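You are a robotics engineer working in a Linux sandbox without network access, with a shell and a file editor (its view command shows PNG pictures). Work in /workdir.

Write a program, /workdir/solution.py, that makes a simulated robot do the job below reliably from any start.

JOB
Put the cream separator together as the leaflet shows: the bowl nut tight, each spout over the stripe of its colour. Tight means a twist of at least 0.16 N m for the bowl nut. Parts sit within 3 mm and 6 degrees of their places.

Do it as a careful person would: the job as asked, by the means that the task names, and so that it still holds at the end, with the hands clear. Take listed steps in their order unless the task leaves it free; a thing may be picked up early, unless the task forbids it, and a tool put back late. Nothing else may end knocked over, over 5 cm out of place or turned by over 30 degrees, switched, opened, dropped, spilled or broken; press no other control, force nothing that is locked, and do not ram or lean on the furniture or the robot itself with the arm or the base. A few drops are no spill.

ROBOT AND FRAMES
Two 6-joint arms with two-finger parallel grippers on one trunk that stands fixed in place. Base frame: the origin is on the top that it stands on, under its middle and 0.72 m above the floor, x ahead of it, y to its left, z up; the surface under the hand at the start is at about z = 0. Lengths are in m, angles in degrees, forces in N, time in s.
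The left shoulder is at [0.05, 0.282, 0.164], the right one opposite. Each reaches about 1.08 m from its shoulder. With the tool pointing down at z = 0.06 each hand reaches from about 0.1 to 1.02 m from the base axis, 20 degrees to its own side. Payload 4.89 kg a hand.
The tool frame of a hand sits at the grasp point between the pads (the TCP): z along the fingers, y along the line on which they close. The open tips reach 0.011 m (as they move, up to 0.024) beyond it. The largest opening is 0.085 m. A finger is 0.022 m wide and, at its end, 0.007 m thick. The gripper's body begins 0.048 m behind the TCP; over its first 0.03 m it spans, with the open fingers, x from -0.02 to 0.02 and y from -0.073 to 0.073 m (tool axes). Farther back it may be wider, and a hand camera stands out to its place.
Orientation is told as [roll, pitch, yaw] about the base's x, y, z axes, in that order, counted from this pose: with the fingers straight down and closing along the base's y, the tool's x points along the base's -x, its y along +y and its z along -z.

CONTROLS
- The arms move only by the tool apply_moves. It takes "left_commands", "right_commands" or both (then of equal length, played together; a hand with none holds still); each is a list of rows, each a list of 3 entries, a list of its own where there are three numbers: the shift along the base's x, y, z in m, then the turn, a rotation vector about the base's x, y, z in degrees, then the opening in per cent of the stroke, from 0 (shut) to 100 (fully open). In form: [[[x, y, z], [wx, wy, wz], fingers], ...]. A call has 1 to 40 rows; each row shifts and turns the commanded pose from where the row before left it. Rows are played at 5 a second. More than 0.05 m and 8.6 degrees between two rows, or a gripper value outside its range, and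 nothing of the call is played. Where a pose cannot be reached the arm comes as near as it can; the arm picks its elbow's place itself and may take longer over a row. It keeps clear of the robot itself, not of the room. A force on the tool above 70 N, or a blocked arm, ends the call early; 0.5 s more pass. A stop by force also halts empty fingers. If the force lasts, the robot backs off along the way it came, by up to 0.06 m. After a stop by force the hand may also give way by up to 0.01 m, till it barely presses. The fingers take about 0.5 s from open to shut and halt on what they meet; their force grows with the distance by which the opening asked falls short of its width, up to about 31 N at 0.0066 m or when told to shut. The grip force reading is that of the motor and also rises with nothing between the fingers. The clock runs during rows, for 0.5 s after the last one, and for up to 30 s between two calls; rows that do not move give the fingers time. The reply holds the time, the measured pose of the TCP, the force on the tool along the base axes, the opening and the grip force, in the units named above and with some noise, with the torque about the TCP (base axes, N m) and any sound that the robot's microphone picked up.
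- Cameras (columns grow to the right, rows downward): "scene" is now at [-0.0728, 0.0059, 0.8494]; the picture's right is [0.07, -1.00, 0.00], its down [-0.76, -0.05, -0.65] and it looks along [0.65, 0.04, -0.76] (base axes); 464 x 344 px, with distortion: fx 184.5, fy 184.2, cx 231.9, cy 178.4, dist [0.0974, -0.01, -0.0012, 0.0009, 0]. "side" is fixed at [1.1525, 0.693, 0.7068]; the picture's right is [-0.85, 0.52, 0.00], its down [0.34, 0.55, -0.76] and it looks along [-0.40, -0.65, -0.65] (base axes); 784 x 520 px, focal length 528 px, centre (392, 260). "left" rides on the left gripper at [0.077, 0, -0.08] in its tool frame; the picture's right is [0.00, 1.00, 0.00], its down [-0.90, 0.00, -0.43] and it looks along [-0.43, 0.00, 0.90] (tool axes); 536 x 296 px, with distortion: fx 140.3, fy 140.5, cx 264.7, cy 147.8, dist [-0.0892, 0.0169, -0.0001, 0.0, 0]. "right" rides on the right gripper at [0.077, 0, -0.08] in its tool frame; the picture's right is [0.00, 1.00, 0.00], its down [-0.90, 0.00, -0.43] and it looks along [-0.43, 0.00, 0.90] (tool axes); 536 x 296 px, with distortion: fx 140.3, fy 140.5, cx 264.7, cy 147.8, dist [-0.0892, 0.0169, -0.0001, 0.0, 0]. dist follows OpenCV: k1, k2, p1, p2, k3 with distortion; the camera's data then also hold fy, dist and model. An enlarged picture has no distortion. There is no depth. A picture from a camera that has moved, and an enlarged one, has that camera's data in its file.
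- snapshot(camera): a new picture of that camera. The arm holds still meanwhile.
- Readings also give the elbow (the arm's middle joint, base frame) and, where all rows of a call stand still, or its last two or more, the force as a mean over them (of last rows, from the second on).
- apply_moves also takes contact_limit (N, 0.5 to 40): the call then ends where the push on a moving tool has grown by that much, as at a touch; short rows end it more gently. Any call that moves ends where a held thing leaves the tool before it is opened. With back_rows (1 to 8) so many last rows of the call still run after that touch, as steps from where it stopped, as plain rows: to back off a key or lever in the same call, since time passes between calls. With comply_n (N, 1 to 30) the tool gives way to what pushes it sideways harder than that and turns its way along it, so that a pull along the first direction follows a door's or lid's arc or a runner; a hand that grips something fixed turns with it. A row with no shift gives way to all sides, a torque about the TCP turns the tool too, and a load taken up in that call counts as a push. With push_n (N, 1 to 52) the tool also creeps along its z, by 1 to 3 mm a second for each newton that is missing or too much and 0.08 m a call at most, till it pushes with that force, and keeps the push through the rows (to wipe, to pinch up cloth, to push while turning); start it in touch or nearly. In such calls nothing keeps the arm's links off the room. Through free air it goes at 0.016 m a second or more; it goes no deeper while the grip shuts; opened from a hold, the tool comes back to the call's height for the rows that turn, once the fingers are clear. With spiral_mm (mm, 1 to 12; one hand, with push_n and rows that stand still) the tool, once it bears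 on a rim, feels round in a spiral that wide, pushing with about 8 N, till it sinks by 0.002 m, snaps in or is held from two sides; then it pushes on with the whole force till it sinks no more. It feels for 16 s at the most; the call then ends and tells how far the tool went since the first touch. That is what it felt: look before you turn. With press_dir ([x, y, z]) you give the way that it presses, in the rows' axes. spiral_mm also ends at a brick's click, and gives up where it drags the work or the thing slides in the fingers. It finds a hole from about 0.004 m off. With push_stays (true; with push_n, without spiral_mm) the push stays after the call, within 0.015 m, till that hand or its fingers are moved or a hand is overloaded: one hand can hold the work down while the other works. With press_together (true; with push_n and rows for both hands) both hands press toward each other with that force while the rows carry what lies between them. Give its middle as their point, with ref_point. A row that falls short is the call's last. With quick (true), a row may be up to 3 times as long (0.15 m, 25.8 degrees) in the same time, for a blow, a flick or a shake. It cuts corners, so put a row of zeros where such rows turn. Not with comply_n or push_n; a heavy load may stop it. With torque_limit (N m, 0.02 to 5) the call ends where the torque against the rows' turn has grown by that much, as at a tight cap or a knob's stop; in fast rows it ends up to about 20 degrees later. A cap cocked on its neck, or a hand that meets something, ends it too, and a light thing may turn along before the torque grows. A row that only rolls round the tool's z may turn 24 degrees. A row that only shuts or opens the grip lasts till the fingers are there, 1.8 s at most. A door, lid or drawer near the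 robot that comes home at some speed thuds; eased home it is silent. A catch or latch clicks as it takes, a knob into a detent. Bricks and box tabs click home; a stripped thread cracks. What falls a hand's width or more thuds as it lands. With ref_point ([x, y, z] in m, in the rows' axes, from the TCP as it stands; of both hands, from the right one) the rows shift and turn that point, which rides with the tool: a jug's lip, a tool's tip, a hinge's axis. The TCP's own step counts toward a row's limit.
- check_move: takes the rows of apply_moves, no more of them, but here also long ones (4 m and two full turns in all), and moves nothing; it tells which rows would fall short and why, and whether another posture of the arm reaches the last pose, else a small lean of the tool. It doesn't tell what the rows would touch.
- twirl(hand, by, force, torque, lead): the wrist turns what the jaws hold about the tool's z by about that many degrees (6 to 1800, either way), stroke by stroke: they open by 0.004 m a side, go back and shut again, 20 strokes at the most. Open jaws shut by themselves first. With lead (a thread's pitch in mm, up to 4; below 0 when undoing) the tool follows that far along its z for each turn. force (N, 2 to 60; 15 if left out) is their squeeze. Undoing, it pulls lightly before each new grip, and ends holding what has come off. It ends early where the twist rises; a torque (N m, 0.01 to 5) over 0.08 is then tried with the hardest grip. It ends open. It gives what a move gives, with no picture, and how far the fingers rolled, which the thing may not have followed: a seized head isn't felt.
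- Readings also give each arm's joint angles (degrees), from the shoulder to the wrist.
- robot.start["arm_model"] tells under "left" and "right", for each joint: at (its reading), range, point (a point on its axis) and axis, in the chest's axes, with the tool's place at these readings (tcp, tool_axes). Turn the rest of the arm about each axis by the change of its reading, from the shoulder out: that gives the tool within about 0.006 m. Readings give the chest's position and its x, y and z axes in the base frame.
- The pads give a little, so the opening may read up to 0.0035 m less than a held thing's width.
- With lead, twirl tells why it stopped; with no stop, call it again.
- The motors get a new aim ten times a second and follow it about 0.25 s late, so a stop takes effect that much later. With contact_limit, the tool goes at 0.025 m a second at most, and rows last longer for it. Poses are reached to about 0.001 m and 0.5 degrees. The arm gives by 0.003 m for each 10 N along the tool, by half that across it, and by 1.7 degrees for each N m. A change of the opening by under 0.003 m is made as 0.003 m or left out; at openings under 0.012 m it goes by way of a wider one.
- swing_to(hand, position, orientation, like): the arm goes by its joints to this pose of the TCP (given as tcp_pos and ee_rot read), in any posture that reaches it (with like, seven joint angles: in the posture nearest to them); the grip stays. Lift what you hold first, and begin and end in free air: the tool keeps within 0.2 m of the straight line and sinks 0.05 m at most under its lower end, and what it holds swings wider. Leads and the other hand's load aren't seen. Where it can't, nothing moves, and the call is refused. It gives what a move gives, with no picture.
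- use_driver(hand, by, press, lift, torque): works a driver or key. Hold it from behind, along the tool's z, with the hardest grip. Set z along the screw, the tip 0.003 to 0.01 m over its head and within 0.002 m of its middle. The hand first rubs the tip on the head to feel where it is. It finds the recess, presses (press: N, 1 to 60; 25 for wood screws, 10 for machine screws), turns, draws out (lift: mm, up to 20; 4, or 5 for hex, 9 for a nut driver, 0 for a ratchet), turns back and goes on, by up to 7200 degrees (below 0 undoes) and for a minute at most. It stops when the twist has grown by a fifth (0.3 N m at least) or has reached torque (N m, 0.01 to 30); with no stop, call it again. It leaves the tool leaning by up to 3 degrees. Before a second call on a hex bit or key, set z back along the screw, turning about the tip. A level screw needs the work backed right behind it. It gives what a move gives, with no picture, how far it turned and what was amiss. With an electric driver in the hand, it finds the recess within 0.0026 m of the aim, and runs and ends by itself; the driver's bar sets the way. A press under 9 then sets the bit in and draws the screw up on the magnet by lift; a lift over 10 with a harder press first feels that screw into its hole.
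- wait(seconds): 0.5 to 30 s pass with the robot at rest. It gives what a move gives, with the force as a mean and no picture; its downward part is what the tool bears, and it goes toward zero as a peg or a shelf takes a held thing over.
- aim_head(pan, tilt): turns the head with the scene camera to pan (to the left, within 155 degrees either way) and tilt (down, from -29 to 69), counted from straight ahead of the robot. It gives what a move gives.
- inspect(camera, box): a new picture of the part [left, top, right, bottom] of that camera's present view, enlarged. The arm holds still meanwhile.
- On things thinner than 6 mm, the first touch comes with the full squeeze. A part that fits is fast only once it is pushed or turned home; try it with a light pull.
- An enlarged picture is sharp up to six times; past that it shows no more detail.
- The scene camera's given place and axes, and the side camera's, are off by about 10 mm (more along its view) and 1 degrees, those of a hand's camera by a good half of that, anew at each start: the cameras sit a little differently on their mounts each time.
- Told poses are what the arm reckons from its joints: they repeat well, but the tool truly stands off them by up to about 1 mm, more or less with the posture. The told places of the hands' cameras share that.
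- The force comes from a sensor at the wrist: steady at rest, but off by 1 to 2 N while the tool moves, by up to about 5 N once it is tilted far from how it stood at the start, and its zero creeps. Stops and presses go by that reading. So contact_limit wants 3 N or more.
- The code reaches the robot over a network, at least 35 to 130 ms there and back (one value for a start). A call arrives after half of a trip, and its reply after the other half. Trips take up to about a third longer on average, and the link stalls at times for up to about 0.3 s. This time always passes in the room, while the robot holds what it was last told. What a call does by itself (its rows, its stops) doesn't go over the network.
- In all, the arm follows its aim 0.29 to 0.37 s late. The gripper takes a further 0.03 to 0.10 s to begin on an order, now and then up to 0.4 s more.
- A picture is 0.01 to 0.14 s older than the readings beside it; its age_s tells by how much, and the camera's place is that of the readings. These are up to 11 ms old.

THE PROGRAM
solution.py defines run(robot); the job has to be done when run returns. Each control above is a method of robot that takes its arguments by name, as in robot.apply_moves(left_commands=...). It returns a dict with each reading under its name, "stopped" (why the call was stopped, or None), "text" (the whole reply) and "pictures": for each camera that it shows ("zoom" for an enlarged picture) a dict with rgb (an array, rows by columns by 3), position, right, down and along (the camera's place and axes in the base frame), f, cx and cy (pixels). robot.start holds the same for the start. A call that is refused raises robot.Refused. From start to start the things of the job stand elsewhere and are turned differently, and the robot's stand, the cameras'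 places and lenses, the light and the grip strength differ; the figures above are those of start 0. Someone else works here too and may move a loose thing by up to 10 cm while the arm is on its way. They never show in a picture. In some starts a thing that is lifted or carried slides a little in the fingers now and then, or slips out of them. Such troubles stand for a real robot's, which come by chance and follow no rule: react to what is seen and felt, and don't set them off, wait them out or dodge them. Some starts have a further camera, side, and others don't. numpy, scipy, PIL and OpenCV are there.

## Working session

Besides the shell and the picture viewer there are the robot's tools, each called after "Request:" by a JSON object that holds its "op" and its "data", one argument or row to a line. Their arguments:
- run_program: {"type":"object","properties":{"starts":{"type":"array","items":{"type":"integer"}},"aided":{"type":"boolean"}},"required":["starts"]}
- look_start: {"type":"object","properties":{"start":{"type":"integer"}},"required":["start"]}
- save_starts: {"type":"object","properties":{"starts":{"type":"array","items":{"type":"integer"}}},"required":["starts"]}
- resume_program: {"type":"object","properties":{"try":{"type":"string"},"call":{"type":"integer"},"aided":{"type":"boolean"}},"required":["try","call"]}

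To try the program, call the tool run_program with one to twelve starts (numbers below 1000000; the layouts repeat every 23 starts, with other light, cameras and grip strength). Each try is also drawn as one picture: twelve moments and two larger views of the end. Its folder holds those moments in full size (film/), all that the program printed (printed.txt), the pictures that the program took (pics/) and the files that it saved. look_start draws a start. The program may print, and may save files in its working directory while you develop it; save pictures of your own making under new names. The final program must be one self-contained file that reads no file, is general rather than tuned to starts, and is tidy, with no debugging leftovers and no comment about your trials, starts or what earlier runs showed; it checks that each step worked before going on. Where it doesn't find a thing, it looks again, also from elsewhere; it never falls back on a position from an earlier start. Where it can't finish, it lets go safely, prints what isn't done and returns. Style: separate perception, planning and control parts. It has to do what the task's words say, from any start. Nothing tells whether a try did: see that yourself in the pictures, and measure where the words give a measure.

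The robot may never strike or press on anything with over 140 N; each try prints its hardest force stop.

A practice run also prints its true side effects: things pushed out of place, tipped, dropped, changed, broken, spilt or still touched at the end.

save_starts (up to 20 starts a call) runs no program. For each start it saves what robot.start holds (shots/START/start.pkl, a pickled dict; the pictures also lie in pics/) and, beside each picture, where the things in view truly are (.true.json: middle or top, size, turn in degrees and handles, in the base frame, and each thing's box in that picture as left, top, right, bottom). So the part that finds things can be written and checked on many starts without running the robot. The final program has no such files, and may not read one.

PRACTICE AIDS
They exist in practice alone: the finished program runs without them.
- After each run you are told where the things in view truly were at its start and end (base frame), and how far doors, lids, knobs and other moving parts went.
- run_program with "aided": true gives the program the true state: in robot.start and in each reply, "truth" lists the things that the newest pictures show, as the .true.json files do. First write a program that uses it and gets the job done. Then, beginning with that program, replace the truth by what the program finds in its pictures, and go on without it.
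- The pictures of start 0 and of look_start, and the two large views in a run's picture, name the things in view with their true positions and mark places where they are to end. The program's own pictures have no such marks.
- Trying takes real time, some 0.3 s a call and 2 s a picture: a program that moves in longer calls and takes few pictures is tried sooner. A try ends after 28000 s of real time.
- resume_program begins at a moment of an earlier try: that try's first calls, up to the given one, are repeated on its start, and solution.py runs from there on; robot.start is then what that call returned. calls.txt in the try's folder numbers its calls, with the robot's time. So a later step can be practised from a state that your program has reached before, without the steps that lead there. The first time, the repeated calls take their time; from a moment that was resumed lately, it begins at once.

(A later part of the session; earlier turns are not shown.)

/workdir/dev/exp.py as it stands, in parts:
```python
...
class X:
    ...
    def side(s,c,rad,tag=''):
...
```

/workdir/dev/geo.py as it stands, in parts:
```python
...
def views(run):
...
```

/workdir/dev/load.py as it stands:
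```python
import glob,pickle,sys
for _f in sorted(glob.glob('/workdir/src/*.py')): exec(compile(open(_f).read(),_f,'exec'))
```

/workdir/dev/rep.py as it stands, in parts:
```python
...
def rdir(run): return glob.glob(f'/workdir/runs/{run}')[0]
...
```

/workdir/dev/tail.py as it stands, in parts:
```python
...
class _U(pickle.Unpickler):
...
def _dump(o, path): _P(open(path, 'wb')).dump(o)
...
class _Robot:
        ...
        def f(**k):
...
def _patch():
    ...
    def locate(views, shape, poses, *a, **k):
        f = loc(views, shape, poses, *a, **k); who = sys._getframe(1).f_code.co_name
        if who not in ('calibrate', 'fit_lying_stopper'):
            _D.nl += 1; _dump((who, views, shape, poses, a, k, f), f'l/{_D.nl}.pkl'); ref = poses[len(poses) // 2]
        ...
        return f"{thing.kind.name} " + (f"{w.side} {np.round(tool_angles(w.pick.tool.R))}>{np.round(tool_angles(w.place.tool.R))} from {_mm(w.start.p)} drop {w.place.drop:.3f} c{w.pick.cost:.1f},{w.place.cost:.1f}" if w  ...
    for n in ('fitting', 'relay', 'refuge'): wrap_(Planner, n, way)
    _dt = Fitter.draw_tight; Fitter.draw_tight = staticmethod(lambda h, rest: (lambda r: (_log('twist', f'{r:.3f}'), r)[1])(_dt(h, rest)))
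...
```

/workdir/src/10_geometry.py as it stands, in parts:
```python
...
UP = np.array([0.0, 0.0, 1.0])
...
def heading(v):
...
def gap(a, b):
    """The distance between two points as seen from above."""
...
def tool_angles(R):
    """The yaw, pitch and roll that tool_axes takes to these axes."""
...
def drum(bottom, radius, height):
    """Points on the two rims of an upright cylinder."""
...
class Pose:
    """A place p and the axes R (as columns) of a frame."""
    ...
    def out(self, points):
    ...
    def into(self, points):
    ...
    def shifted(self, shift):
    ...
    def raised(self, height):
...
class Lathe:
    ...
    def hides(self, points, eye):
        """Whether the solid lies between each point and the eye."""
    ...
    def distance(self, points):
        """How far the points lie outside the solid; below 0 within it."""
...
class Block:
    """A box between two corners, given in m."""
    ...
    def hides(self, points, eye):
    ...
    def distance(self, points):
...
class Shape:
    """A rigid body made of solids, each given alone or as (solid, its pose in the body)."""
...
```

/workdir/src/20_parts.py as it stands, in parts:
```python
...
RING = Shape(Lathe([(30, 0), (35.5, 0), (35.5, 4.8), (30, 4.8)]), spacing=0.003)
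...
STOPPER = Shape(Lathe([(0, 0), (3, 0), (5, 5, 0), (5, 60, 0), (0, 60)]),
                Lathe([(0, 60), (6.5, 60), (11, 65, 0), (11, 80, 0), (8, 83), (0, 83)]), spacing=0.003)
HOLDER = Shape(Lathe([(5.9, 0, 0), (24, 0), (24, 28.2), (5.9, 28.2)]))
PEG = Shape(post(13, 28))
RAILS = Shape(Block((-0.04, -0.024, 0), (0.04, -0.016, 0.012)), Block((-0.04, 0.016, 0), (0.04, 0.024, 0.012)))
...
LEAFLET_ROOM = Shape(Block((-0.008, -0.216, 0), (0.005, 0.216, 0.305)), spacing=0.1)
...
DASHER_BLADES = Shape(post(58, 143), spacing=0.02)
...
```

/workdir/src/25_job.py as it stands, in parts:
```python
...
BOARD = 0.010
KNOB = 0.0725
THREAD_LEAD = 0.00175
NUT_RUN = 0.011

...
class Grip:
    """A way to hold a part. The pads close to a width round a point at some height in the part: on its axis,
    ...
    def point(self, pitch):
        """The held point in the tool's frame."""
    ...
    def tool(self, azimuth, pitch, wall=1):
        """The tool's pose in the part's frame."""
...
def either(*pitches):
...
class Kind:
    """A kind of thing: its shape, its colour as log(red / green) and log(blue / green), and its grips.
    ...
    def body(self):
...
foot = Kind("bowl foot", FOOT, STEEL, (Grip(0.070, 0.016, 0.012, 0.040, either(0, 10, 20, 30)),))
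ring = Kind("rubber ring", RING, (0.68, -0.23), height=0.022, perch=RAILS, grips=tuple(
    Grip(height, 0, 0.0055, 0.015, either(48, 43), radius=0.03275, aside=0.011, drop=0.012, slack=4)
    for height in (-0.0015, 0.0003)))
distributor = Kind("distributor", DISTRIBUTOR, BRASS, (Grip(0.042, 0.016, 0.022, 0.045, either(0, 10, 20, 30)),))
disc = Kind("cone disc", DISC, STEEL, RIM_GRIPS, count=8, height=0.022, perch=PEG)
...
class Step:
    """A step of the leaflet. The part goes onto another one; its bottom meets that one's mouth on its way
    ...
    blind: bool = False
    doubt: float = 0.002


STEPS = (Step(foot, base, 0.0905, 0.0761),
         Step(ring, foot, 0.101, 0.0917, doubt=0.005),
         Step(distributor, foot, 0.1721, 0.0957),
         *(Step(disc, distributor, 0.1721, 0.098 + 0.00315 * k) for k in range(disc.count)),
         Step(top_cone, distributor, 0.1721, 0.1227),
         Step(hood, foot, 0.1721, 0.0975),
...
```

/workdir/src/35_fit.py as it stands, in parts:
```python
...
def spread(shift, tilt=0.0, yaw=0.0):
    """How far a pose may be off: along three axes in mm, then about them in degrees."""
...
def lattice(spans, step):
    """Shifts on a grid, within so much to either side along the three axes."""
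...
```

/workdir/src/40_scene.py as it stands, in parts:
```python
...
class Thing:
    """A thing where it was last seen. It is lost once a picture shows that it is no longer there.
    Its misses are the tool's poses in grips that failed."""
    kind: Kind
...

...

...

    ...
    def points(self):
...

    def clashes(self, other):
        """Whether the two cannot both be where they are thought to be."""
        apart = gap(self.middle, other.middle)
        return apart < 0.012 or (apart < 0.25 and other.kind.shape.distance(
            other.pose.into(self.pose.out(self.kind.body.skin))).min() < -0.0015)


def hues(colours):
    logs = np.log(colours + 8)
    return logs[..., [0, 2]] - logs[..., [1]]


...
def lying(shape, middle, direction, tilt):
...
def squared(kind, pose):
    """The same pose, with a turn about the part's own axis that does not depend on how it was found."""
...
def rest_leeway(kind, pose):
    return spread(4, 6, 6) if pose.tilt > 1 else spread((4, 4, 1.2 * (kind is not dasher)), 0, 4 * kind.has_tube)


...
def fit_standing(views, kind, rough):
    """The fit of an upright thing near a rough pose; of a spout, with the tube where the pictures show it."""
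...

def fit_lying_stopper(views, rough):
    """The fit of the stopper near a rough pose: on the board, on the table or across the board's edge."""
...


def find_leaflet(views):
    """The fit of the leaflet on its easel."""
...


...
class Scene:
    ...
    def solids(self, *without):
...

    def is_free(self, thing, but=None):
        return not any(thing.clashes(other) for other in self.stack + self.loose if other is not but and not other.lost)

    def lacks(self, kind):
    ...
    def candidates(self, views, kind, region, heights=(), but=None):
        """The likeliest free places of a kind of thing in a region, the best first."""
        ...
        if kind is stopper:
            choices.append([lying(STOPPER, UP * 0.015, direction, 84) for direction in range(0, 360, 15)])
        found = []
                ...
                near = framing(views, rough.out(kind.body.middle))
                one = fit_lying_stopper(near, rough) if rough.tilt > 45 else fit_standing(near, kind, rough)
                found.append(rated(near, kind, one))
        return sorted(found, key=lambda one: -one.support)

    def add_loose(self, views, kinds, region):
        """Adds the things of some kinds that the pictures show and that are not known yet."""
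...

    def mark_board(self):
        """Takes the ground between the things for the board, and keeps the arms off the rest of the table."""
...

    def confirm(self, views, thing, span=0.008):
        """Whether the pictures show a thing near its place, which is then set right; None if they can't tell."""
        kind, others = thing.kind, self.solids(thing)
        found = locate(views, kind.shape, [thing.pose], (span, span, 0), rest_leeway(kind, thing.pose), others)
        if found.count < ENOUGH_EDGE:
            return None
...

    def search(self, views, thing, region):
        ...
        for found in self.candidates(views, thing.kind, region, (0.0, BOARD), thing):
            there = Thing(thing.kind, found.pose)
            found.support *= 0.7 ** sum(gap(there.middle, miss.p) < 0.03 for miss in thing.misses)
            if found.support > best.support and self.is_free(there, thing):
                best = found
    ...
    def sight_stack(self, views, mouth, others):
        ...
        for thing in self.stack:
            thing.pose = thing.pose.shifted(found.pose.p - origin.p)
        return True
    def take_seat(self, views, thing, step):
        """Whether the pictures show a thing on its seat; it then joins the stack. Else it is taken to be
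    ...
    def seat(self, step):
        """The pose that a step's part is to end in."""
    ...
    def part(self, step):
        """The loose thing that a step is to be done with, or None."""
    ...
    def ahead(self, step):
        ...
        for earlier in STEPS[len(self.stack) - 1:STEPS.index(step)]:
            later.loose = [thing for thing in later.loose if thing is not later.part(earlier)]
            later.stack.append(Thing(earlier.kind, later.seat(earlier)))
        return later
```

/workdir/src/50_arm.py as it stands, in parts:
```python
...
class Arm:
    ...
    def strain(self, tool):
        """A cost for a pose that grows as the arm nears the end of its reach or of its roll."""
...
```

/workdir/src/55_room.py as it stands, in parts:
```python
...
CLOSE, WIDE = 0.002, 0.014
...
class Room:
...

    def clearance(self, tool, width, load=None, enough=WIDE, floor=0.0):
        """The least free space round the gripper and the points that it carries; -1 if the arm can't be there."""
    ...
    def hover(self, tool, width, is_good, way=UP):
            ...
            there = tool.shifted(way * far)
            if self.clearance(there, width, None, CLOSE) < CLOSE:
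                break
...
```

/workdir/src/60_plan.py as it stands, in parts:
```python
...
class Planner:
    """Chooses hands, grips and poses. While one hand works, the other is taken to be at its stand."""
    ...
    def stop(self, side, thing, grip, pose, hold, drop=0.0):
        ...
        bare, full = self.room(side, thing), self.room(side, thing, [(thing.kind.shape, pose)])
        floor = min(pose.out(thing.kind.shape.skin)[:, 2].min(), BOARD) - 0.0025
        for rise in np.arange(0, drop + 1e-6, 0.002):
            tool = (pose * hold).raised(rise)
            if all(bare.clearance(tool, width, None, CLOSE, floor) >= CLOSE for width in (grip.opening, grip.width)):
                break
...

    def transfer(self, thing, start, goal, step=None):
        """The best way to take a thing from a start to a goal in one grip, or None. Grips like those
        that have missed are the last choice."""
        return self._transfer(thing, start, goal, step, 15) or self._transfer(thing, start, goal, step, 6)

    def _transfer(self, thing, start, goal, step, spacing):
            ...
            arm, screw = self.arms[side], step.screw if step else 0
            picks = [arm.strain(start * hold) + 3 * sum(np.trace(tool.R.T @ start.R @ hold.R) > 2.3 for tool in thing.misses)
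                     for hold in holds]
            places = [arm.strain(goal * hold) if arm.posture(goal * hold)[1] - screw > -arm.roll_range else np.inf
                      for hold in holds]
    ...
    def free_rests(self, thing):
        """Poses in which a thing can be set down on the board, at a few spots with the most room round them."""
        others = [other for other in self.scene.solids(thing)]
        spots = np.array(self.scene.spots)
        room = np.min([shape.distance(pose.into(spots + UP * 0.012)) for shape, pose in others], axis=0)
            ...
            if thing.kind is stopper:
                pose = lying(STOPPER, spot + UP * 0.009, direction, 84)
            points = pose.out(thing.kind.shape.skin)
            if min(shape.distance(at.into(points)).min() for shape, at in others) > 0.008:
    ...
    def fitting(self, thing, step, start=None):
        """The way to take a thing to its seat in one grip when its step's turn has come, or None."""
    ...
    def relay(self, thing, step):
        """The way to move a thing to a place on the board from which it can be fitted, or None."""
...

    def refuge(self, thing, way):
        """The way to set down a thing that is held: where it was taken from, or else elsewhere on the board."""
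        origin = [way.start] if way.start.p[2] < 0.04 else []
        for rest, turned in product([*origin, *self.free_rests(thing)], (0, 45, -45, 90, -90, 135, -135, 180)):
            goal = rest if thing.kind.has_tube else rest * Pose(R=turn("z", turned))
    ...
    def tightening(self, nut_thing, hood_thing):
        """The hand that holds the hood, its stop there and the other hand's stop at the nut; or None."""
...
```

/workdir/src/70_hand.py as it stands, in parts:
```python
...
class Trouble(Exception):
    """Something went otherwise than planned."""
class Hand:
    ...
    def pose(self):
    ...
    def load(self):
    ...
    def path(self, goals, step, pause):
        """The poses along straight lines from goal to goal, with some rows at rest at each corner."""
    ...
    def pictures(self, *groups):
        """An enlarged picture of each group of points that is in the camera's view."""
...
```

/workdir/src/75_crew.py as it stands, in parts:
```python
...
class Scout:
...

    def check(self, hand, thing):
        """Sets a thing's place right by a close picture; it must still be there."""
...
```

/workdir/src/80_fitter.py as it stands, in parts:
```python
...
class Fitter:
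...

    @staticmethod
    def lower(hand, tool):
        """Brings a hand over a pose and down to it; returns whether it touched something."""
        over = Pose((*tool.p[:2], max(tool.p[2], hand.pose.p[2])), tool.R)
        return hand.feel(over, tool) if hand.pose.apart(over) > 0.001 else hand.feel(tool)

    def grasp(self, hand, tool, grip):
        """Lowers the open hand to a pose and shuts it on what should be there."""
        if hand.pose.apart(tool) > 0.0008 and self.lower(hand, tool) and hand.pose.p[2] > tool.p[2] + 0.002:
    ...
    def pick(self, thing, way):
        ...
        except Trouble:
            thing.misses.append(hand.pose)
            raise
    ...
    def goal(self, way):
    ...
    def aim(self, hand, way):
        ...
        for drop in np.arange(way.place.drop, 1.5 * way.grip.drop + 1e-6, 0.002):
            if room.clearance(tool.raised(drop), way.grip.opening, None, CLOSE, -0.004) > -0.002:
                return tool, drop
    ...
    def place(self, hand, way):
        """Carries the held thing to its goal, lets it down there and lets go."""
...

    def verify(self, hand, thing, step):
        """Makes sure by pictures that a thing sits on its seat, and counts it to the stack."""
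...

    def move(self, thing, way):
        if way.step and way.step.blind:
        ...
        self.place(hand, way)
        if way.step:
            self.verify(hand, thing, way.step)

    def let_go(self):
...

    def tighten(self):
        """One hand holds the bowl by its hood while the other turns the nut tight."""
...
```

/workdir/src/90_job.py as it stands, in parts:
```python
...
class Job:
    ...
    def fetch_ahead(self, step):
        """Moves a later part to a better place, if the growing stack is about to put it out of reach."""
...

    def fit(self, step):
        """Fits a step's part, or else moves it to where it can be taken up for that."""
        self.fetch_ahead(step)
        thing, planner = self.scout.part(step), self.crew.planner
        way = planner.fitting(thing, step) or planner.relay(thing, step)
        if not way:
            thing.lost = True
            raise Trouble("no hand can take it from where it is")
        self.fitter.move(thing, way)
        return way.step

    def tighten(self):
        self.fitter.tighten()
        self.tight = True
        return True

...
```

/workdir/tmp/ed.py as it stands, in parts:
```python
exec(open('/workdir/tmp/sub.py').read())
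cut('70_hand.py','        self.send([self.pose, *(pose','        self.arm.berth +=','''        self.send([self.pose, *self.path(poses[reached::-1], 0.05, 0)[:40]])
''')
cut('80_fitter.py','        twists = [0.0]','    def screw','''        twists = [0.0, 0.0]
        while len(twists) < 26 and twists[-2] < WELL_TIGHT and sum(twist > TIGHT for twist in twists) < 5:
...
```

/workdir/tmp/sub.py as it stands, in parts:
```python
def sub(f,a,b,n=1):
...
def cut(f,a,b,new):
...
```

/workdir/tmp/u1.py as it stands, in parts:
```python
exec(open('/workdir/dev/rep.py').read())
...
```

View /workdir/tmp/a.png

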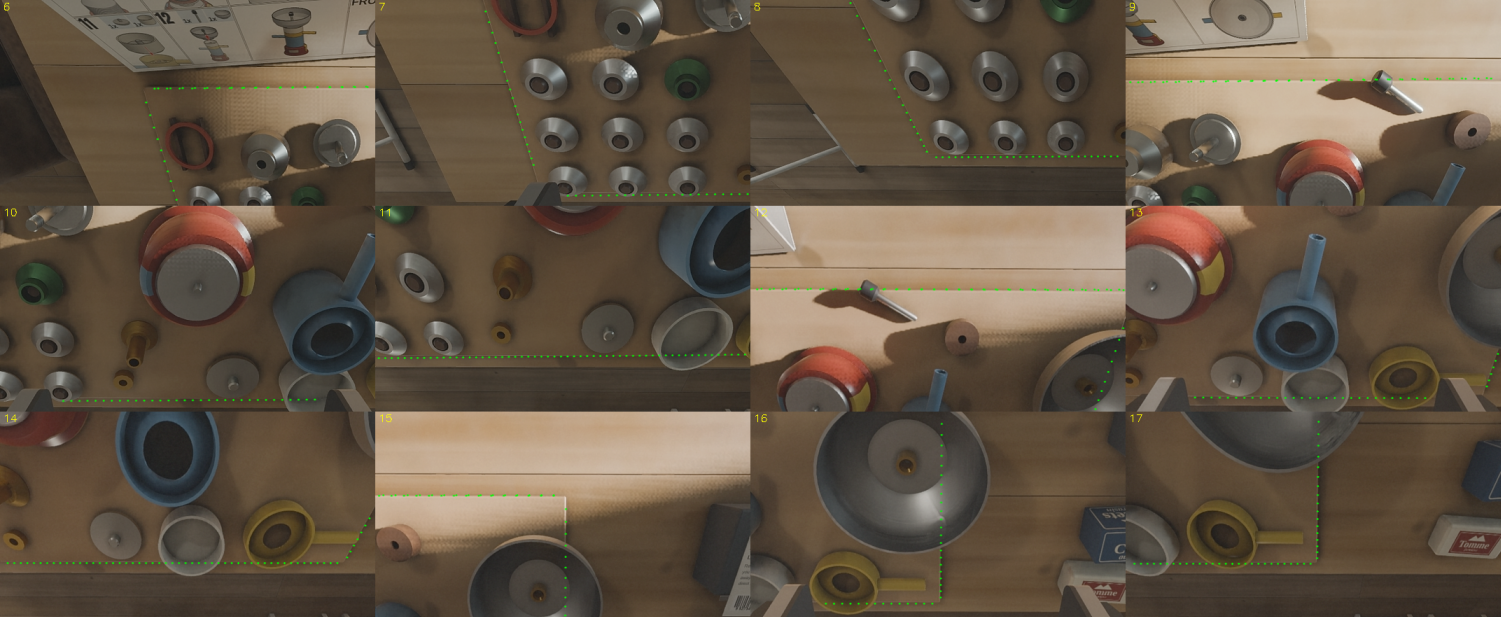

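```bash
cd /workdir; cp -r src tmp/src_bak1; cat > tmp/e1.py <<'EOF'
exec(open('/workdir/tmp/sub.py').read())
# models
sub('20_parts.py','HOLDER = Shape(','SLAB = Shape(Block((-0.146, -0.429, -0.01), (0.24, 0.445, 0)), spacing=0.1)\nHOLDER = Shape(')
cut('25_job.py','ring = Kind(','distributor = Kind','''ring = Kind("rubber ring", RING, (0.68, -0.23), height=0.022, perch=RAILS, grips=(
    Grip(-0.0015, 0, 0.0055, 0.015, either(48), radius=0.03275, aside=0.011, drop=0.012, slack=4),
    Grip(0.0003, 0, 0.0055, 0.015, either(48, 43), radius=0.03275, aside=0.011, slack=4, fits=False)))
''')
sub('25_job.py','KNOB = 0.0725\n','KNOB = 0.0725\nSTOPPER_BALANCE = 0.055\n')
sub('25_job.py','doubt: float = 0.002','doubt: float = 0.003')
sub('25_job.py','Step(distributor, foot, 0.1721, 0.0957)','Step(distributor, foot, 0.1721, 0.0957, doubt=0.002)')
sub('25_job.py','0.098 + 0.00315 * k)','0.098 + 0.00315 * k, doubt=0.002)')
sub('25_job.py','Step(top_cone, distributor, 0.1721, 0.1227)','Step(top_cone, distributor, 0.1721, 0.1227, doubt=0.002)')
# scene
sub('40_scene.py','''    Its misses are the tool's poses in grips that failed."""''','''    Its misses are the grips that failed: the points where the fingers shut, with the tool's axes."""''')
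sub('40_scene.py','''        apart = gap(self.middle, other.middle)
        return apart < 0.012 or (apart < 0.25 and other.kind.shape.distance(
            other.pose.into(self.pose.out(self.kind.body.skin))).min() < -0.0015)
''','''        apart = gap(self.middle, other.middle)
        if apart < 0.012:
            return not (self.kind is stopper and other.kind is holder and self.pose.tilt < 10)
        return apart < 0.25 and other.kind.shape.distance(other.pose.into(self.pose.out(self.kind.body.skin))).min() < -0.0015

    @property
    def misses_here(self):
        return [miss for miss in self.misses if gap(miss.p, self.middle) < 0.04]
''')
sub('40_scene.py','''    return spread(4, 6, 6) if pose.tilt > 1 else spread((4, 4, 1.2 * (kind is not dasher)), 0, 4 * kind.has_tube)''',
'''    return spread((4, 4, 0.5), 0.5, 6) if pose.tilt > 45 else spread((4, 4, 1.2 * (kind is not dasher)), 0, 4 * kind.has_tube)''')
cut('40_scene.py','def fit_lying_stopper','def find_leaflet','')
sub('40_scene.py','''    def is_free(self, thing, but=None):
        return not any(thing.clashes(other) for other in self.stack + self.loose if other is not but and not other.lost)
''','''    def without(self, thing):
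        rest = copy(self)
        rest.loose = [other for other in self.loose if other is not thing]
        return rest

    def is_free(self, thing, but=None):
        """Whether a thing can be at its place: not in another one, and not under the furniture."""
        return not any(thing.clashes(other) for other in self.stack + self.loose if other is not but and not other.lost) and not any(
            shape.pieces[0][0].hides(pose.into([thing.middle]), pose.into(thing.middle + UP))[0] for shape, pose in self.furniture.items())

    def ground(self, points):
        """The height of the board or of the table under some points."""
        return BOARD * (SLAB.distance(self.board.into(points) * [1, 1, 0] - UP * 0.001) < 0)

    def settled(self, middle, direction):
        """The pose in which the stopper comes to lie with its middle over a point."""
        poses = [lying(STOPPER, middle * [1, 1, 0], direction, tilt) for tilt in range(70, 104)]
        poses = [pose.raised((self.ground(points) - points[:, 2]).max()) for pose in poses for points in [pose.out(STOPPER.skin)]]
        return min(poses, key=lambda pose: pose.out(UP * STOPPER_BALANCE)[2])

    def fit_lying_stopper(self, views, rough, span, turns, others=()):
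        """The fit of the stopper near a rough pose: on the board, on the table or across the board's edge."""
        for span, turns in ((span, turns), (0.003, (-3, 0, 3))):
            poses = [self.settled(rough.out(STOPPER.middle) + [ahead * span, 0, 0], heading(rough.axis) + turned)
                     for ahead in (-0.6, 0, 0.6) for turned in turns]
            found = locate(views, STOPPER, poses, (span, span, 0), rest_leeway(stopper, rough), others, step=span / 8)
            rough = found.pose
        return found
''')
sub('40_scene.py','''            choices.append([lying(STOPPER, UP * 0.015, direction, 84) for direction in range(0, 360, 15)])''',
'''            choices = [[Pose()], [Pose(UP * BOARD)], [lying(STOPPER, UP * 0.015, direction, 84) for direction in range(0, 360, 15)]]''')
sub('40_scene.py','''                one = fit_lying_stopper(near, rough) if rough.tilt > 45 else fit_standing(near, kind, rough)
''','''                if rough.tilt > 45:
                    one = self.fit_lying_stopper(near, rough, 0.016, (-6, 0, 6, 174, 180, 186))
                else:
                    one = fit_standing(near, kind, rough)
''')
cut('40_scene.py','    def mark_board','    def confirm','''    def mark_board(self, views):
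        """Finds the board round the stand, and keeps the arms off the clutter beside it and by the trunk."""
        self.board = locate(views, SLAB, [self.stack[0].pose], (0.01, 0.01, 0), spread((2, 2, 0), 0, 0.2), self.solids()).pose
        self.furniture[SLAB] = self.board.raised(-0.0025)
        self.spots = [spot for spot in self.board.p + lattice((0.5, 0.8, 0), 0.03)
                      if self.ground(drum(spot, 0.05, 0)).all()]
        left = self.board.out(SLAB.bounds.corners)[:, 1].max()
        for low, high in (((0.135, -0.19, 0), (0.33, 0.3, 0.125)), ((0.3, left, 0), (1.1, 1.2, 0.16))):
            self.furniture[Shape(Block(low, high), spacing=0.1)] = Pose()

''')
sub('40_scene.py','''        found = locate(views, kind.shape, [thing.pose], (span, span, 0), rest_leeway(kind, thing.pose), others)
''','''        if thing.pose.tilt > 45:
            found = self.fit_lying_stopper(views, thing.pose, span, (-8, -4, 0, 4, 8), others)
        else:
            found = locate(views, kind.shape, [thing.pose], (span, span, 0), rest_leeway(kind, thing.pose), others)
''')
sub('40_scene.py','''            there = Thing(thing.kind, found.pose)
            found.support *= 0.7 ** sum(gap(there.middle, miss.p) < 0.03 for miss in thing.misses)
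''','''            there = replace(thing, pose=found.pose)
            found.support *= 0.7 ** len(there.misses_here)
''')
sub('40_scene.py','thing.pose.shifted(found.pose.p - origin.p)','thing.pose.shifted((found.pose.p - origin.p) * [1, 1, 0])')
sub('40_scene.py','''            later.loose = [thing for thing in later.loose if thing is not later.part(earlier)]
''','''            later = later.without(later.part(earlier))
''')
EOF
python3 tmp/e1.py; grep -n "board" src/*.py | grep -v '"""'; python3 - <<'EOF'
exec(open('/workdir/dev/load.py').read())
print(SLAB.bounds.low,SLAB.bounds.high)
EOF
```

```text
src/40_scene.py:139:        self.board, self.spots, self.stripes = None, [], None
src/40_scene.py:156:        return BOARD * (SLAB.distance(self.board.into(points) * [1, 1, 0] - UP * 0.001) < 0)
src/40_scene.py:225:    def mark_board(self, views):
src/40_scene.py:227:        self.board = locate(views, SLAB, [self.stack[0].pose], (0.01, 0.01, 0), spread((2, 2, 0), 0, 0.2), self.solids()).pose
src/40_scene.py:228:        self.furniture[SLAB] = self.board.raised(-0.0025)
src/40_scene.py:229:        self.spots = [spot for spot in self.board.p + lattice((0.5, 0.8, 0), 0.03)
src/40_scene.py:231:        left = self.board.out(SLAB.bounds.corners)[:, 1].max()
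src/75_crew.py:118:        scene.mark_board()
src/75_crew.py:119:        scene.add_loose(views["left"] + views["right"], [stopper], scene.board)
[-0.196 -0.479 -0.06 ] [0.29  0.495 0.05 ]
```

```bash
cd /workdir; cat > tmp/e2.py <<'EOF'
exec(open('/workdir/tmp/sub.py').read())
sub('20_parts.py','SLAB = Shape(Block((-0.146, -0.429, -0.01), (0.24, 0.445, 0)), spacing=0.1)','PLANK = Block((-0.146, -0.429, -0.01), (0.24, 0.445, 0))\nDRYING_BOARD = Shape(PLANK, spacing=0.1)')
sub('40_scene.py','BOARD * (SLAB.distance(','BOARD * (PLANK.distance(')
cut('40_scene.py','        self.board = locate(views, SLAB','        for low, high in (((0.135','''        self.board = locate(views, DRYING_BOARD, [self.stack[0].pose], (0.01, 0.01, 0), spread((2, 2, 0), 0, 0.2), self.solids()).pose
        self.furniture[DRYING_BOARD] = self.board.raised(TIP_FLOOR)
        self.spots = [spot for spot in self.board.p + lattice((0.5, 0.8, 0), 0.03) if self.ground(drum(spot, 0.05, 0)).all()]
        left = self.board.out(PLANK.high)[1] + 0.05
''')
sub('25_job.py','KNOB = ','TIP_FLOOR = -0.0025\nKNOB = ')
sub('75_crew.py','scene.mark_board()','scene.mark_board(views["left"] + views["right"])')
sub('75_crew.py','[stopper], scene.board)','[stopper], Block(scene.board.p + PLANK.low - [0.09, 0, 0], scene.board.p + PLANK.high))')
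sub('55_room.py','enough=WIDE, floor=0.0)','enough=WIDE, floor=TIP_FLOOR)')
sub('60_plan.py','''        floor = min(pose.out(thing.kind.shape.skin)[:, 2].min(), BOARD) - 0.0025
''','')
sub('60_plan.py','None, CLOSE, floor)','None, CLOSE)')
sub('80_fitter.py','None, CLOSE, -0.004) > -0.002','None, CLOSE) > -0.002')
sub('60_plan.py','''            picks = [arm.strain(start * hold) + 3 * sum(np.trace(tool.R.T @ start.R @ hold.R) > 2.3 for tool in thing.misses)
                     for hold in holds]
''','''            picks = [arm.strain(start * hold) + self.misgiving(thing, start * hold, grip.point(pitch)) for hold in holds]
''')
sub('60_plan.py','''    def transfer(self, thing, start, goal, step=None):
        """The best way to take a thing from a start to a goal in one grip, or None. Grips like those
        that have missed are the last choice."""
''','''    @staticmethod
    def misgiving(thing, tool, point):
        """A cost for a grip that is like those that have missed the thing."""
        return sum(2 * (gap(miss.p, tool.out(point)) < 0.015) + 2 * (np.trace(miss.R.T @ tool.R) > 2.3) for miss in thing.misses_here)

    def transfer(self, thing, start, goal, step=None):
        """The best way to take a thing from a start to a goal in one grip, or None."""
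''')
sub('80_fitter.py','thing.misses.append(hand.pose)','thing.misses.append(Pose(hand.pose.out(way.point), hand.pose.R))')
sub('60_plan.py','''        """Poses in which a thing can be set down on the board, at a few spots with the most room round them."""
        others = [other for other in self.scene.solids(thing)]
''','''        """Poses in which a thing can be set down: on a free perch, and on the board at a few spots with the
        most room round them."""
        for shape, perch in self.scene.perches:
            rest = Pose((*perch.p[:2], thing.kind.height))
            if shape is thing.kind.perch is RAILS and self.scene.is_free(Thing(thing.kind, rest), thing):
                yield rest
        others = self.scene.solids(thing)
''')
sub('60_plan.py','''                pose = lying(STOPPER, spot + UP * 0.009, direction, 84)
''','''                pose = self.scene.settled(spot, direction)
''')
sub('60_plan.py','''    def refuge(self''','''    def clearing(self, thing, step):
        """A neighbour that keeps the hands from a thing and the way to move it aside, or None."""
        near = [other for other in self.scene.loose if other is not thing and not other.lost and other.kind.grips
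                and gap(other.middle, thing.middle) < 0.16]
        for other in sorted(near, key=lambda other: (other.kind.perch is not None, gap(other.middle, thing.middle))):
            scene = self.scene.without(other)
            then, moved = Planner(scene, self.arms), Thing(other.kind, other.pose)
            if then.fitting(thing, step):
                scene.loose.append(moved)
                own = next(later for later in STEPS[STEPS.index(step):] if later.kind is other.kind)
                for moved.pose in self.free_rests(other):
                    way = then.fitting(thing, step) and then.fitting(moved, own) and self.transfer(other, other.pose, moved.pose)
                    if way:
                        return other, way
        return None

    def refuge(self''')
sub('60_plan.py','''        """The way to set down a thing that is held: where it was taken from, or else elsewhere on the board."""
        origin = [way.start] if way.start.p[2] < 0.04 else []
''','''        """The way to set down a thing that is held: where it was taken from if that is on the board, or else elsewhere."""
        origin = [way.start] * bool(way.start.p[2] < 0.04 and self.scene.ground(way.start.out(thing.kind.body.skin)).all())
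''')
cut('90_job.py','    def fit(self, step)','    def tighten','''    def fit(self, step):
        """Fits a step's part, or else moves it or a neighbour so that it can be taken up for that."""
        self.fetch_ahead(step)
        thing, planner = self.scout.part(step), self.crew.planner
        awkward = len(thing.misses_here) > 1 and planner.relay(thing, step)
        way = awkward or planner.fitting(thing, step) or planner.relay(thing, step)
        move = (thing, way) if way else planner.clearing(thing, step)
        if not move:
            thing.lost = True
            thing.misses.append(Pose(thing.middle))
            raise Trouble("no hand can take it from where it is")
        self.fitter.move(*move)
        return move[1].step

''')
EOF
python3 tmp/e2.py
sed -i "s/if who not in ('calibrate', 'fit_lying_stopper'):/if who == 'fit_lying_stopper': who = 'confirm' if sys._getframe(2).f_code.co_name == 'confirm' and a[0][0] == .003 else 'calibrate'\n        if who != 'calibrate':/" dev/tail.py
sed -i "s/    for n in ('fitting', 'relay', 'refuge'): wrap_(Planner, n, way)/    for n in ('fitting', 'relay', 'refuge'): wrap_(Planner, n, way)\n    wrap_(Planner, 'clearing', lambda s, r, *a: way(s, r[1], r[0]) if r else 'NONE')/" dev/tail.py
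cat >> tmp/u1.py <<'EOF'
def upgrade(sc,vs):
    sc.furniture={k:v for k,v in sc.furniture.items() if k in (LEAFLET_ROOM,DASHER_BLADES)}; sc.mark_board(vs)
def desc(p):
    if not p: return 'NONE'
    a,b=tool_angles(p.pick.tool.R),tool_angles(p.place.tool.R); return f'{p.side[0]} y{a[0]:.0f}>{b[0]:.0f} p{a[1]:.0f}'+(f'>{b[1]:.0f}' if abs(a[1]-b[1])>2 else '')+f' c{p.pick.cost:.1f},{p.place.cost:.1f}'
def truth0(r):
    return pickle.load(open(f'{rdir(r)}/c/start.pkl','rb')).get('truth')
EOF
cat > tmp/u3.py <<'EOF'
exec(open('/workdir/tmp/u1.py').read())
for r in R20[int(sys.argv[1])::2]:
    sc,pl,vs=views_of(r); B=sc.stack[0].pose.p; old=[t for t in sc.loose if t.kind is stopper]; sc.loose=[t for t in sc.loose if t.kind is not stopper]
    upgrade(sc,vs); t=time.time()
    c=sc.candidates(vs,stopper,Block(sc.board.p + PLANK.low - [0.09, 0, 0], sc.board.p + PLANK.high))
    tr=[x for x in truth0(r) if 'stopper' in x['name']]
    print(r,np.round((sc.board.p-B)*1000,1),len(sc.spots),'|',*[f"{f.support:.2f} {np.round(f.pose.out(STOPPER.middle)*1000,1)} h{heading(f.pose.axis):.0f} t{f.pose.tilt:.0f} {'' if sc.is_free(Thing(stopper,f.pose)) else 'X'};" for f in c[:3]],'| old',[(np.round(t.middle*1000,1),round(t.pose.tilt)) for t in old],[(x['centre'],x['tilt']) for x in tr],f'{time.time()-t:.0f}s',flush=True)
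EOF
(python3 tmp/u3.py 0 > tmp/o0.txt 2>&1 & python3 tmp/u3.py 1 > tmp/o1.txt 2>&1; wait); cat tmp/o0.txt tmp/o1.txt
```

```text
020_start24 [-0.2  1.4 -0. ] 260 | 0.58 [615.6 -16.   14.6] h-124 t95 ; 0.58 [615.7 -16.   14.7] h-124 t95 ; 0.57 [615.6 -16.   14.6] h-124 t95 ; | old [(array([615.5, -16. ,  15.8]), 98)] [([0.616, -0.017, 0.014], 94)] 21s
020_start27 [ 0.4  0.2 -0. ] 260 | 0.59 [602.7  36.3  17.4] h141 t85 ; 0.59 [602.7  36.3  17.4] h141 t85 ; 0.32 [507.  -81.9   8.3] h-7 t85 X; | old [(array([602.8,  36.6,  16.2]), 84)] [([0.604, 0.035, 0.019], 84)] 20s
020_start30 [ 0.1 -1.   0. ] 260 | 0.65 [600.2 -96.6  17.2] h37 t84 ; 0.65 [600.2 -96.6  17.2] h37 t84 ; 0.32 [533.8 -45.1   9.1] h-3 t85 X; | old [(array([600.3, -96.9,  16.3]), 84)] [([0.6, -0.096, 0.018], 84)] 20s
020_start33 [ 0.9  0.3 -0. ] 260 | 0.61 [578.3 150.   15.1] h-11 t77 ; 0.60 [578.2 150.1  15.3] h-11 t77 ; 0.59 [578.3 150.1  15.2] h-11 t77 ; | old [(array([578.3, 150.1,  15.1]), 77)] [([0.579, 0.151, 0.016], 77)] 20s
020_start36 [ 0.3 -0.8 -0. ] 260 | 0.57 [537.   28.9  42.2] h14 t0 ; 0.56 [537.   28.8  43.1] h18 t0 ; 0.34 [590.6 437.1  14. ] h-180 t90 ; | old [(array([537. ,  28.9,  42.2]), 0)] [([0.537, 0.03, 0.042], 0)] 16s
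020_start40 [-0.4  0.4 -0. ] 260 | 0.55 [575.1  97.1  14.4] h127 t96 ; 0.55 [575.1  97.1  14.4] h127 t96 ; 0.28 [ 531.6 -119.9    8.9] h-1 t85 X; | old [(array([575.1,  97. ,  14.2]), 97)] [([0.575, 0.097, 0.015], 96)] 17s
020_start26 [ 0.8  0.2 -0. ] 260 | 0.50 [596.5 205.2  18.1] h-39 t84 ; 0.50 [596.5 205.2  18. ] h-39 t84 ; 0.24 [ 525.8 -242.2   50.1] h14 t0 ; | old [(array([596.5, 205.2,  17.9]), 84)] [([0.597, 0.204, 0.018], 83)] 23s
020_start28 [ 0.8 -0.1 -0. ] 260 | 0.41 [571.8 185.1  13.5] h40 t75 ; 0.36 [571.6 184.8  14. ] h40 t75 ; 0.34 [574.4 182.4  14.1] h47 t75 ; | old [(array([ 478.1, -253. ,   20.1]), 96)] [([0.573, 0.186, 0.015], 75)] 21s
020_start31 [-0.2 -0.1 -0. ] 260 | 0.47 [553.8  69.9   8. ] h94 t85 ; 0.36 [ 513.9 -467.7    8.7] h-164 t85 ; 0.33 [534.4 -29.7   9.7] h1 t85 ; | old [(array([553.1,  70.2,   3.9]), 86)] [([0.554, 0.07, 0.009], 84)] 20s
020_start34 [ 0.2 -0.1 -0. ] 260 | 0.54 [593.6  -5.8  19.2] h-122 t84 ; 0.53 [593.4  -5.7  19.1] h-122 t85 ; 0.37 [593.6  -6.   19.5] h-124 t85 ; | old [(array([593.3,  -6.3,  18.3]), 81)] [([0.592, -0.007, 0.019], 84)] 18s
020_start37 [ 0.8  0.5 -0. ] 260 | 0.53 [571.5  22.3  12.8] h53 t75 ; 0.53 [571.5  22.3  12.8] h53 t75 ; 0.29 [533.4 -51.5   8.6] h-3 t85 X; | old [(array([571.4,  22.4,  11.8]), 75)] [([0.573, 0.022, 0.015], 75)] 17s
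020_start41 [ 1.  -0.5 -0. ] 260 | 0.49 [686.5 -66.5  18.1] h-29 t85 ; 0.48 [686.5 -66.5  18.1] h-29 t85 ; 0.34 [ 566.4 -352.4   51.5] h-178 t0 ; | old [(array([686.7, -66.6,  17.5]), 84)] [([0.687, -0.067, 0.019], 84)] 17s
```

```bash
cd /workdir; cat > tmp/u4.py <<'EOF'
exec(open('/workdir/tmp/u1.py').read())
import os
def fresh(r):
    p=f'/workdir/tmp/fresh/{r}.pkl'; os.makedirs('/workdir/tmp/fresh',exist_ok=True)
    sc,pl,vs=views_of(r)
    if os.path.exists(p): vars(sc).update(_U(open(p,'rb')).load()); return sc,pl
    sc.loose=[t for t in sc.loose if t.kind is not stopper]; upgrade(sc,vs)
    sc.add_loose(vs,[stopper],Block(sc.board.p + PLANK.low - [0.09, 0, 0], sc.board.p + PLANK.high))
    sc.furniture[DASHER_BLADES]=Pose(sc.stack[0].pose.p*[1,1,0]+[-.515,-.17,0])
    _dump(vars(sc),p); return sc,pl
def play(sc,pl,upto=99,quiet=('disc',)):
    out=[]; tight=False
    while len(sc.stack)<=min(len(STEPS),upto):
        st=STEPS[len(sc.stack)-1]; t=time.time(); txt=''
        for later in STEPS[STEPS.index(st)+1:] if tight else ():
            x=sc.part(later)
            if not pl.fitting(x,later):
                w=pl.relay(x,later); txt+=f'[EARLY {x.kind.name} {desc(w)}] '
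                if w: x.pose=squared(x.kind,w.goal)
        th=sc.part(st); p=pl.fitting(th,st)
        if not p:
            w=pl.relay(th,st); mv=(th,w) if w else pl.clearing(th,st)
            if mv: txt+=f'[MOVE {mv[0].kind.name} {desc(mv[1])} to {np.round(mv[1].goal.p-sc.stack[0].pose.p,2)}] '; mv[0].pose=squared(mv[0].kind,mv[1].goal); p=pl.fitting(th,st)
        if txt or not p or st.kind.name.split()[-1] not in quiet: out.append(f'{st.kind.name.split()[-1]} {txt}{desc(p)} {time.time()-t:.0f}s')
        sc.loose.remove(th); th.pose=sc.seat(st); sc.stack.append(th)
        if st.screw:
            t=time.time(); b=pl.tightening(th,sc.stack[-2]); out.append(f'TIGHT {b and (b[0],np.round(tool_angles(b[1].tool.R)))} {time.time()-t:.0f}s'); th.pose=th.pose.raised(-NUT_RUN); tight=True
    return out
if sys.argv[0].endswith('u4.py'):
  for r in R20[int(sys.argv[1])::2]:
    sc,pl=fresh(r); print(r,np.round(sc.stack[0].pose.p[:2],2),' | '.join(play(sc,pl,quiet=('disc','foot','distributor','cone','nut','chamber','spout','tank'))),flush=True)
EOF
(timeout 570 python3 tmp/u4.py 0 > tmp/o0.txt 2>&1 & timeout 570 python3 tmp/u4.py 1 > tmp/o1.txt 2>&1; wait); cat tmp/o0.txt tmp/o1.txt
```

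```text
020_start24 [ 0.77 -0.21] ring r y-90>-90 p-48 c0.5,1.7 3s | hood r y0>0 p-0 c0.0,0.0 1s | TIGHT ('left', array([-30.,  75.,  -0.])) 0s | spout [EARLY yellow spout l y48>-30 p30 c0.0,1.6] [EARLY float r y45>-30 p20 c0.0,2.0] [EARLY stopper r y56>91 p5>-5 c0.9,0.3] r y120>30 p-20 c0.0,0.7 51s | float r y0>0 p0 c0.0,0.0 4s | stopper r y-87>-54 p-40>45 c0.0,0.0 3s
020_start27 [ 0.72 -0.11] ring r y75>105 p-48 c0.8,1.7 1s | hood r y0>0 p0 c0.0,0.0 1s | TIGHT ('left', array([-42.,  75.,   0.])) 0s | float l y-45>-45 p28 c0.0,0.0 2s | stopper r y141>75 p-30>55 c0.0,0.0 1s
020_start30 [ 0.72 -0.06] ring [MOVE bowl hood r y0>0 p0 c0.0,0.0 to [-0.09 -0.12  0.  ]] r y-90>-45 p48 c0.0,1.7 24s | hood r y15>15 p-0 c0.0,0.0 1s | TIGHT ('left', array([-42.,  75.,   0.])) 0s | spout [EARLY stopper l y37>-90 p6 c0.9,0.0] r y75>-15 p-10 c0.0,0.6 18s | float l y-45>-45 p20 c0.0,0.0 2s | stopper r y-90>-45 p-40>45 c0.0,0.0 1s
020_start33 [ 0.72 -0.11] ring [MOVE bowl hood r y0>0 p0 c0.0,0.0 to [-0.09 -0.12 -0.  ]] r y-90>-45 p48 c0.0,1.7 19s | hood r y15>15 p-0 c0.0,0.0 1s | TIGHT ('left', array([-48.,  75.,   0.])) 0s | float l y-45>-45 p28 c0.0,0.0 2s | stopper l y-11>-15 p-22>55 c0.8,0.0 1s
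020_start36 [ 0.72 -0.01] ring r y-90>-75 p-48 c0.0,1.7 3s | hood r y15>15 p0 c0.0,0.0 1s | TIGHT ('left', array([-48.,  75.,   0.])) 0s | float l y-45>-45 p20 c0.0,0.0 2s | stopper l y-60>-60 p45 c0.0,0.0 1s
020_start26 [ 0.72 -0.06] ring r y78>102 p-48 c0.4,1.7 3s | hood r y15>15 p0 c0.0,0.0 1s | TIGHT ('left', array([-30.,  75.,  -0.])) 0s | spout [EARLY stopper l y-39>-90 p6 c0.0,0.0] r y75>-15 p-10 c0.0,0.6 22s | float l y-45>-45 p20 c0.0,0.0 2s | stopper r y-90>-45 p-40>45 c0.0,0.0 1s
020_start28 [ 0.72 -0.06] ring r y75>105 p-48 c0.8,1.7 1s | hood r y0>0 p0 c0.0,0.0 1s | TIGHT ('left', array([-18.,  75.,  -0.])) 0s | float r y60>60 p28 c0.0,0.0 2s | stopper l y40>30 p-30>45 c0.0,0.0 1s
020_start31 [ 0.72 -0.06] ring r y75>105 p-48 c0.8,1.7 1s | hood r y0>0 p0 c0.0,0.0 1s | TIGHT ('left', array([-24.,  75.,   0.])) 0s | spout [EARLY stopper l y94>-90 p5 c1.2,0.0] r y75>-15 p-10 c0.0,0.6 23s | float l y-45>-45 p20 c0.0,0.0 2s | stopper r y-90>-45 p-40>45 c0.0,0.0 1s
020_start34 [ 0.72 -0.11] ring [MOVE bowl hood r y0>0 p0 c0.0,0.0 to [-0.09 -0.12 -0.  ]] r y-90>-45 p48 c0.0,1.7 20s | hood r y15>15 p-0 c0.0,0.0 1s | nut [MOVE bowl nut r y30>30 p12 c0.0,0.0 to [-0.09 -0.06 -0.  ]] r y30>30 p-0 c0.1,0.0 2s | TIGHT ('left', array([-12.,  75.,  -0.])) 0s | float l y-45>-45 p28 c0.0,0.0 2s | stopper l y-122>-90 p-29>55 c0.0,0.0 1s
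020_start37 [ 0.72 -0.11] ring r y75>105 p-48 c0.7,1.7 1s | hood r y0>0 p0 c0.0,0.0 1s | TIGHT ('right', array([60., 77.,  0.])) 0s | float l y-45>-45 p28 c0.0,0.0 2s | stopper l y53>30 p-30>45 c0.0,0.0 1s
020_start41 [ 0.77 -0.21] ring r y-90>-90 p-48 c0.4,1.7 2s | hood r y0>0 p-0 c0.0,0.0 1s | TIGHT ('left', array([-24.,  77.,   0.])) 0s | spout [EARLY float r y45>75 p20 c0.0,0.0] [EARLY stopper r y151>0 p-5 c0.6,0.4] r y121>30 p-20 c0.0,0.7 12s | float r y0>0 p0 c0.0,0.0 2s | stopper l y0>90 p30>-55 c0.1,0.0 1s
```

```bash
cd /workdir; grep -h -E "relay|fitting yellow" runs/020_start24/dev.txt | head; cat > tmp/u5.py <<'EOF'
exec(open('/workdir/tmp/u4.py').read())
import faulthandler; faulthandler.dump_traceback_later(200,exit=True)
_patch_log=lambda *a: print(*a,flush=True)
for n in ('fitting','relay','clearing'):
    def mk(n,old):
        def f(s,th,st,**k):
            t=time.time(); r=old(s,th,st,**k)
            if not r or time.time()-t>3: print('   ',n,th.kind.name,bool(r),k and np.round(k['start'].p-s.scene.stack[0].pose.p,2),f'{time.time()-t:.0f}s',flush=True)
            return r
        return f
    setattr(Planner,n,mk(n,getattr(Planner,n)))
sc,pl=fresh(sys.argv[1]); print(play(sc,pl))
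EOF
(python3 tmp/u5.py 020_start40 > tmp/o0.txt 2>&1 & python3 tmp/u5.py 020_start24 > tmp/o1.txt 2>&1; wait); head -c 3000 tmp/o0.txt; head -c 2500 tmp/o1.txt
```

```text
 374  664.2 fitting yellow spout NONE [0.5s]
 374  664.2 fitting yellow spout right [150. -20.   0.]>[ 60. -20.  -0.] from (860.5,89.1,10.0) drop 0.000 c0.0,0.0 [0.4s]
 374  664.2 relay yellow spout left [63. 20.  0.]>[-15.  20.   0.] from (927.5,163.5,9.8) drop 0.000 c0.0,0.0 [0.9s]
 381  677.5 relay float right [45. 20. -0.]>[45. 20. -0.] from (957.7,-188.9,8.4) drop 0.000 c0.0,0.0 [1.3s]
 399  714.9 relay stopper left [-123.  -23.   -0.]>[-180.   -9.    0.] from (638.1,18.3,21.9) drop 0.000 c0.5,0.0 [27.8s]
 440  816.6 relay stopper left [ 4. 25.  0.]>[ 0. 19.  0.] from (761.3,-115.9,16.6) drop 0.000 c0.0,0.0 [1.4s]
 453  846.5 fitting yellow spout right [43. 30. -0.]>[-120.   30.   -0.] from (839.9,162.4,10.2) drop 0.000 c0.0,0.0 [0.5s]
    fitting cone disc True {} 7s
    fitting cone disc True {} 6s
    fitting cone disc True {} 6s
    fitting cone disc True {} 6s
    fitting cone disc True {} 5s
    fitting cone disc True {} 4s
    fitting cone disc True {} 4s
    fitting cone disc True {} 6s
    fitting stopper False {} 2s
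    fitting stopper False [-0.05 -0.12  0.01] 2s
    fitting stopper False [-0.09 -0.16  0.01] 2s
    relay stopper True {} 9s
    fitting blue spout True {} 8s
['foot r y0>0 p0 c0.0,0.0 0s', 'ring r y75>90 p-48 c0.8,1.7 1s', 'distributor r y0>0 p-0 c0.0,0.0 0s', 'cone r y0>0 p-0 c0.0,0.0 1s', 'hood r y0>0 p-0 c0.0,0.0 1s', 'nut r y75>75 p0 c0.0,0.0 0s', "TIGHT ('left', array([-24.,  75.,   0.])) 0s", 'spout [EARLY stopper r y127>-90 p-6>5 c0.7,0.0] r y60>-30 p-20 c0.0,0.7 20s', 'spout l y-26>-16 p20 c0.0,0.0 3s', 'chamber l y90>75 p-20 c0.0,0.0 3s', 'float l y-45>-45 p28 c0.0,0.0 2s', 'tank r y30>30 p10 c0.0,0.0 2s', 'stopper r y-90>-45 p-30>55 c0.7,0.0 1s']
    fitting cone disc True {} 7s
    fitting cone disc True {} 4s
    fitting cone disc True {} 5s
    fitting cone disc True {} 6s
    fitting cone disc True {} 3s
    fitting yellow spout False {} 1s
    fitting float False {} 1s
    fitting stopper False {} 2s
    fitting stopper False [ 0.1  -0.12  0.01] 1s
    fitting stopper False [ 0.06 -0.16  0.01] 1s
    fitting stopper False [ 0.06 -0.08  0.01] 7s
    fitting stopper False [ 0.02 -0.12  0.01] 1s
    fitting stopper False [0.12 0.02 0.01] 2s
    fitting stopper False [0.08 0.06 0.01] 0s
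    fitting stopper False [ 0.15 -0.1   0.01] 1s
    fitting stopper True [ 0.15 -0.02  0.01] 3s
    relay stopper True {} 32s
    fitting blue spout True {} 5s
    fitting stopper True {} 3s
    fitting stopper True {} 3s
    fitting stopper True {} 3s
    fitting stopper True {} 3s
    fitting stopper True {} 3s
['foot r y0>0 p0 c0.0,0.0 0s', 'ring r y-90>-90 p-48 c0.5,1.7 3s', 'distributor r y-0>0 p20 c0.0,0.0 1s', 'cone r y0>0 p-0 c0.0,0.0 1s', 'hood r y0>0 p-0 c0.0,0.0 1s', 'nut r y135>90 p0 c0.0,0.0 0s', "TIGHT ('left', array([-30.,  75.,  -0.])) 0s", 'spout [EARLY yellow spout l y48>-30 p30 c0.0,1.6] [EARLY float r y45>-30 p20 c0.0,2.0] [EARLY stopper r y56>91 p5>-5 c0.9,0.3] r y120>30 p-20 c0.0,0.7 45s', 'spout r y15>-75 p-20 c0.0,0.0 6s', 'chamber l y-45>-45 p30 c0.0,0.0 5s', 'float r y0>0 p0 c0.0,0.0 4s', 'tank r y45>45 p10 c0.0,0.0 4s', 'stopper r y-87>-54 p-40>45 c0.0,0.0 3s']
```

```bash
cd /workdir; cat > tmp/e3.py <<'EOF'
exec(open('/workdir/tmp/sub.py').read())
cut('80_fitter.py','    def verify(self','    def move(self','')
sub('80_fitter.py','''        if way.step:
            self.verify(hand, thing, way.step)
''','''        if way.step and not self.scout.is_seated(thing, way.step, hand):
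            raise Trouble("it does not sit right")
''')
sub('75_crew.py','''    def check(self, hand, thing):''','''    def is_seated(self, thing, step, hand=None):
        """Whether pictures show a thing on its seat; it then counts to the stack. A hand that is near looks first."""
        seat = self.scene.seat(step)
        points = seat.out(thing.kind.shape.skin)
        points = np.vstack([points, points + UP * 0.01])
        views = hand.pictures(points) if hand else []
        if views and self.scene.take_seat(views, thing, step):
            return True
        for turned in (90, -90):
            thing.pose = seat
            views += self.views_of(points, seat.out(thing.kind.shape.middle), 0.22, turned)
            if self.scene.take_seat(views, thing, step):
                return True
        return False

    def check(self, hand, thing):''')
sub('90_job.py','''        self.fetch_ahead(step)
        thing, planner =''','''        fallen = self.scene.part(step)
        if fallen and fallen.lost and gap(fallen.pose.p, self.scene.seat(step).p) < 0.03 and self.scout.is_seated(fallen, step):
            return True
        self.fetch_ahead(step)
        thing, planner =''')
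EOF
python3 tmp/e3.py; python3 build.py
```

```text
2162 lines
```

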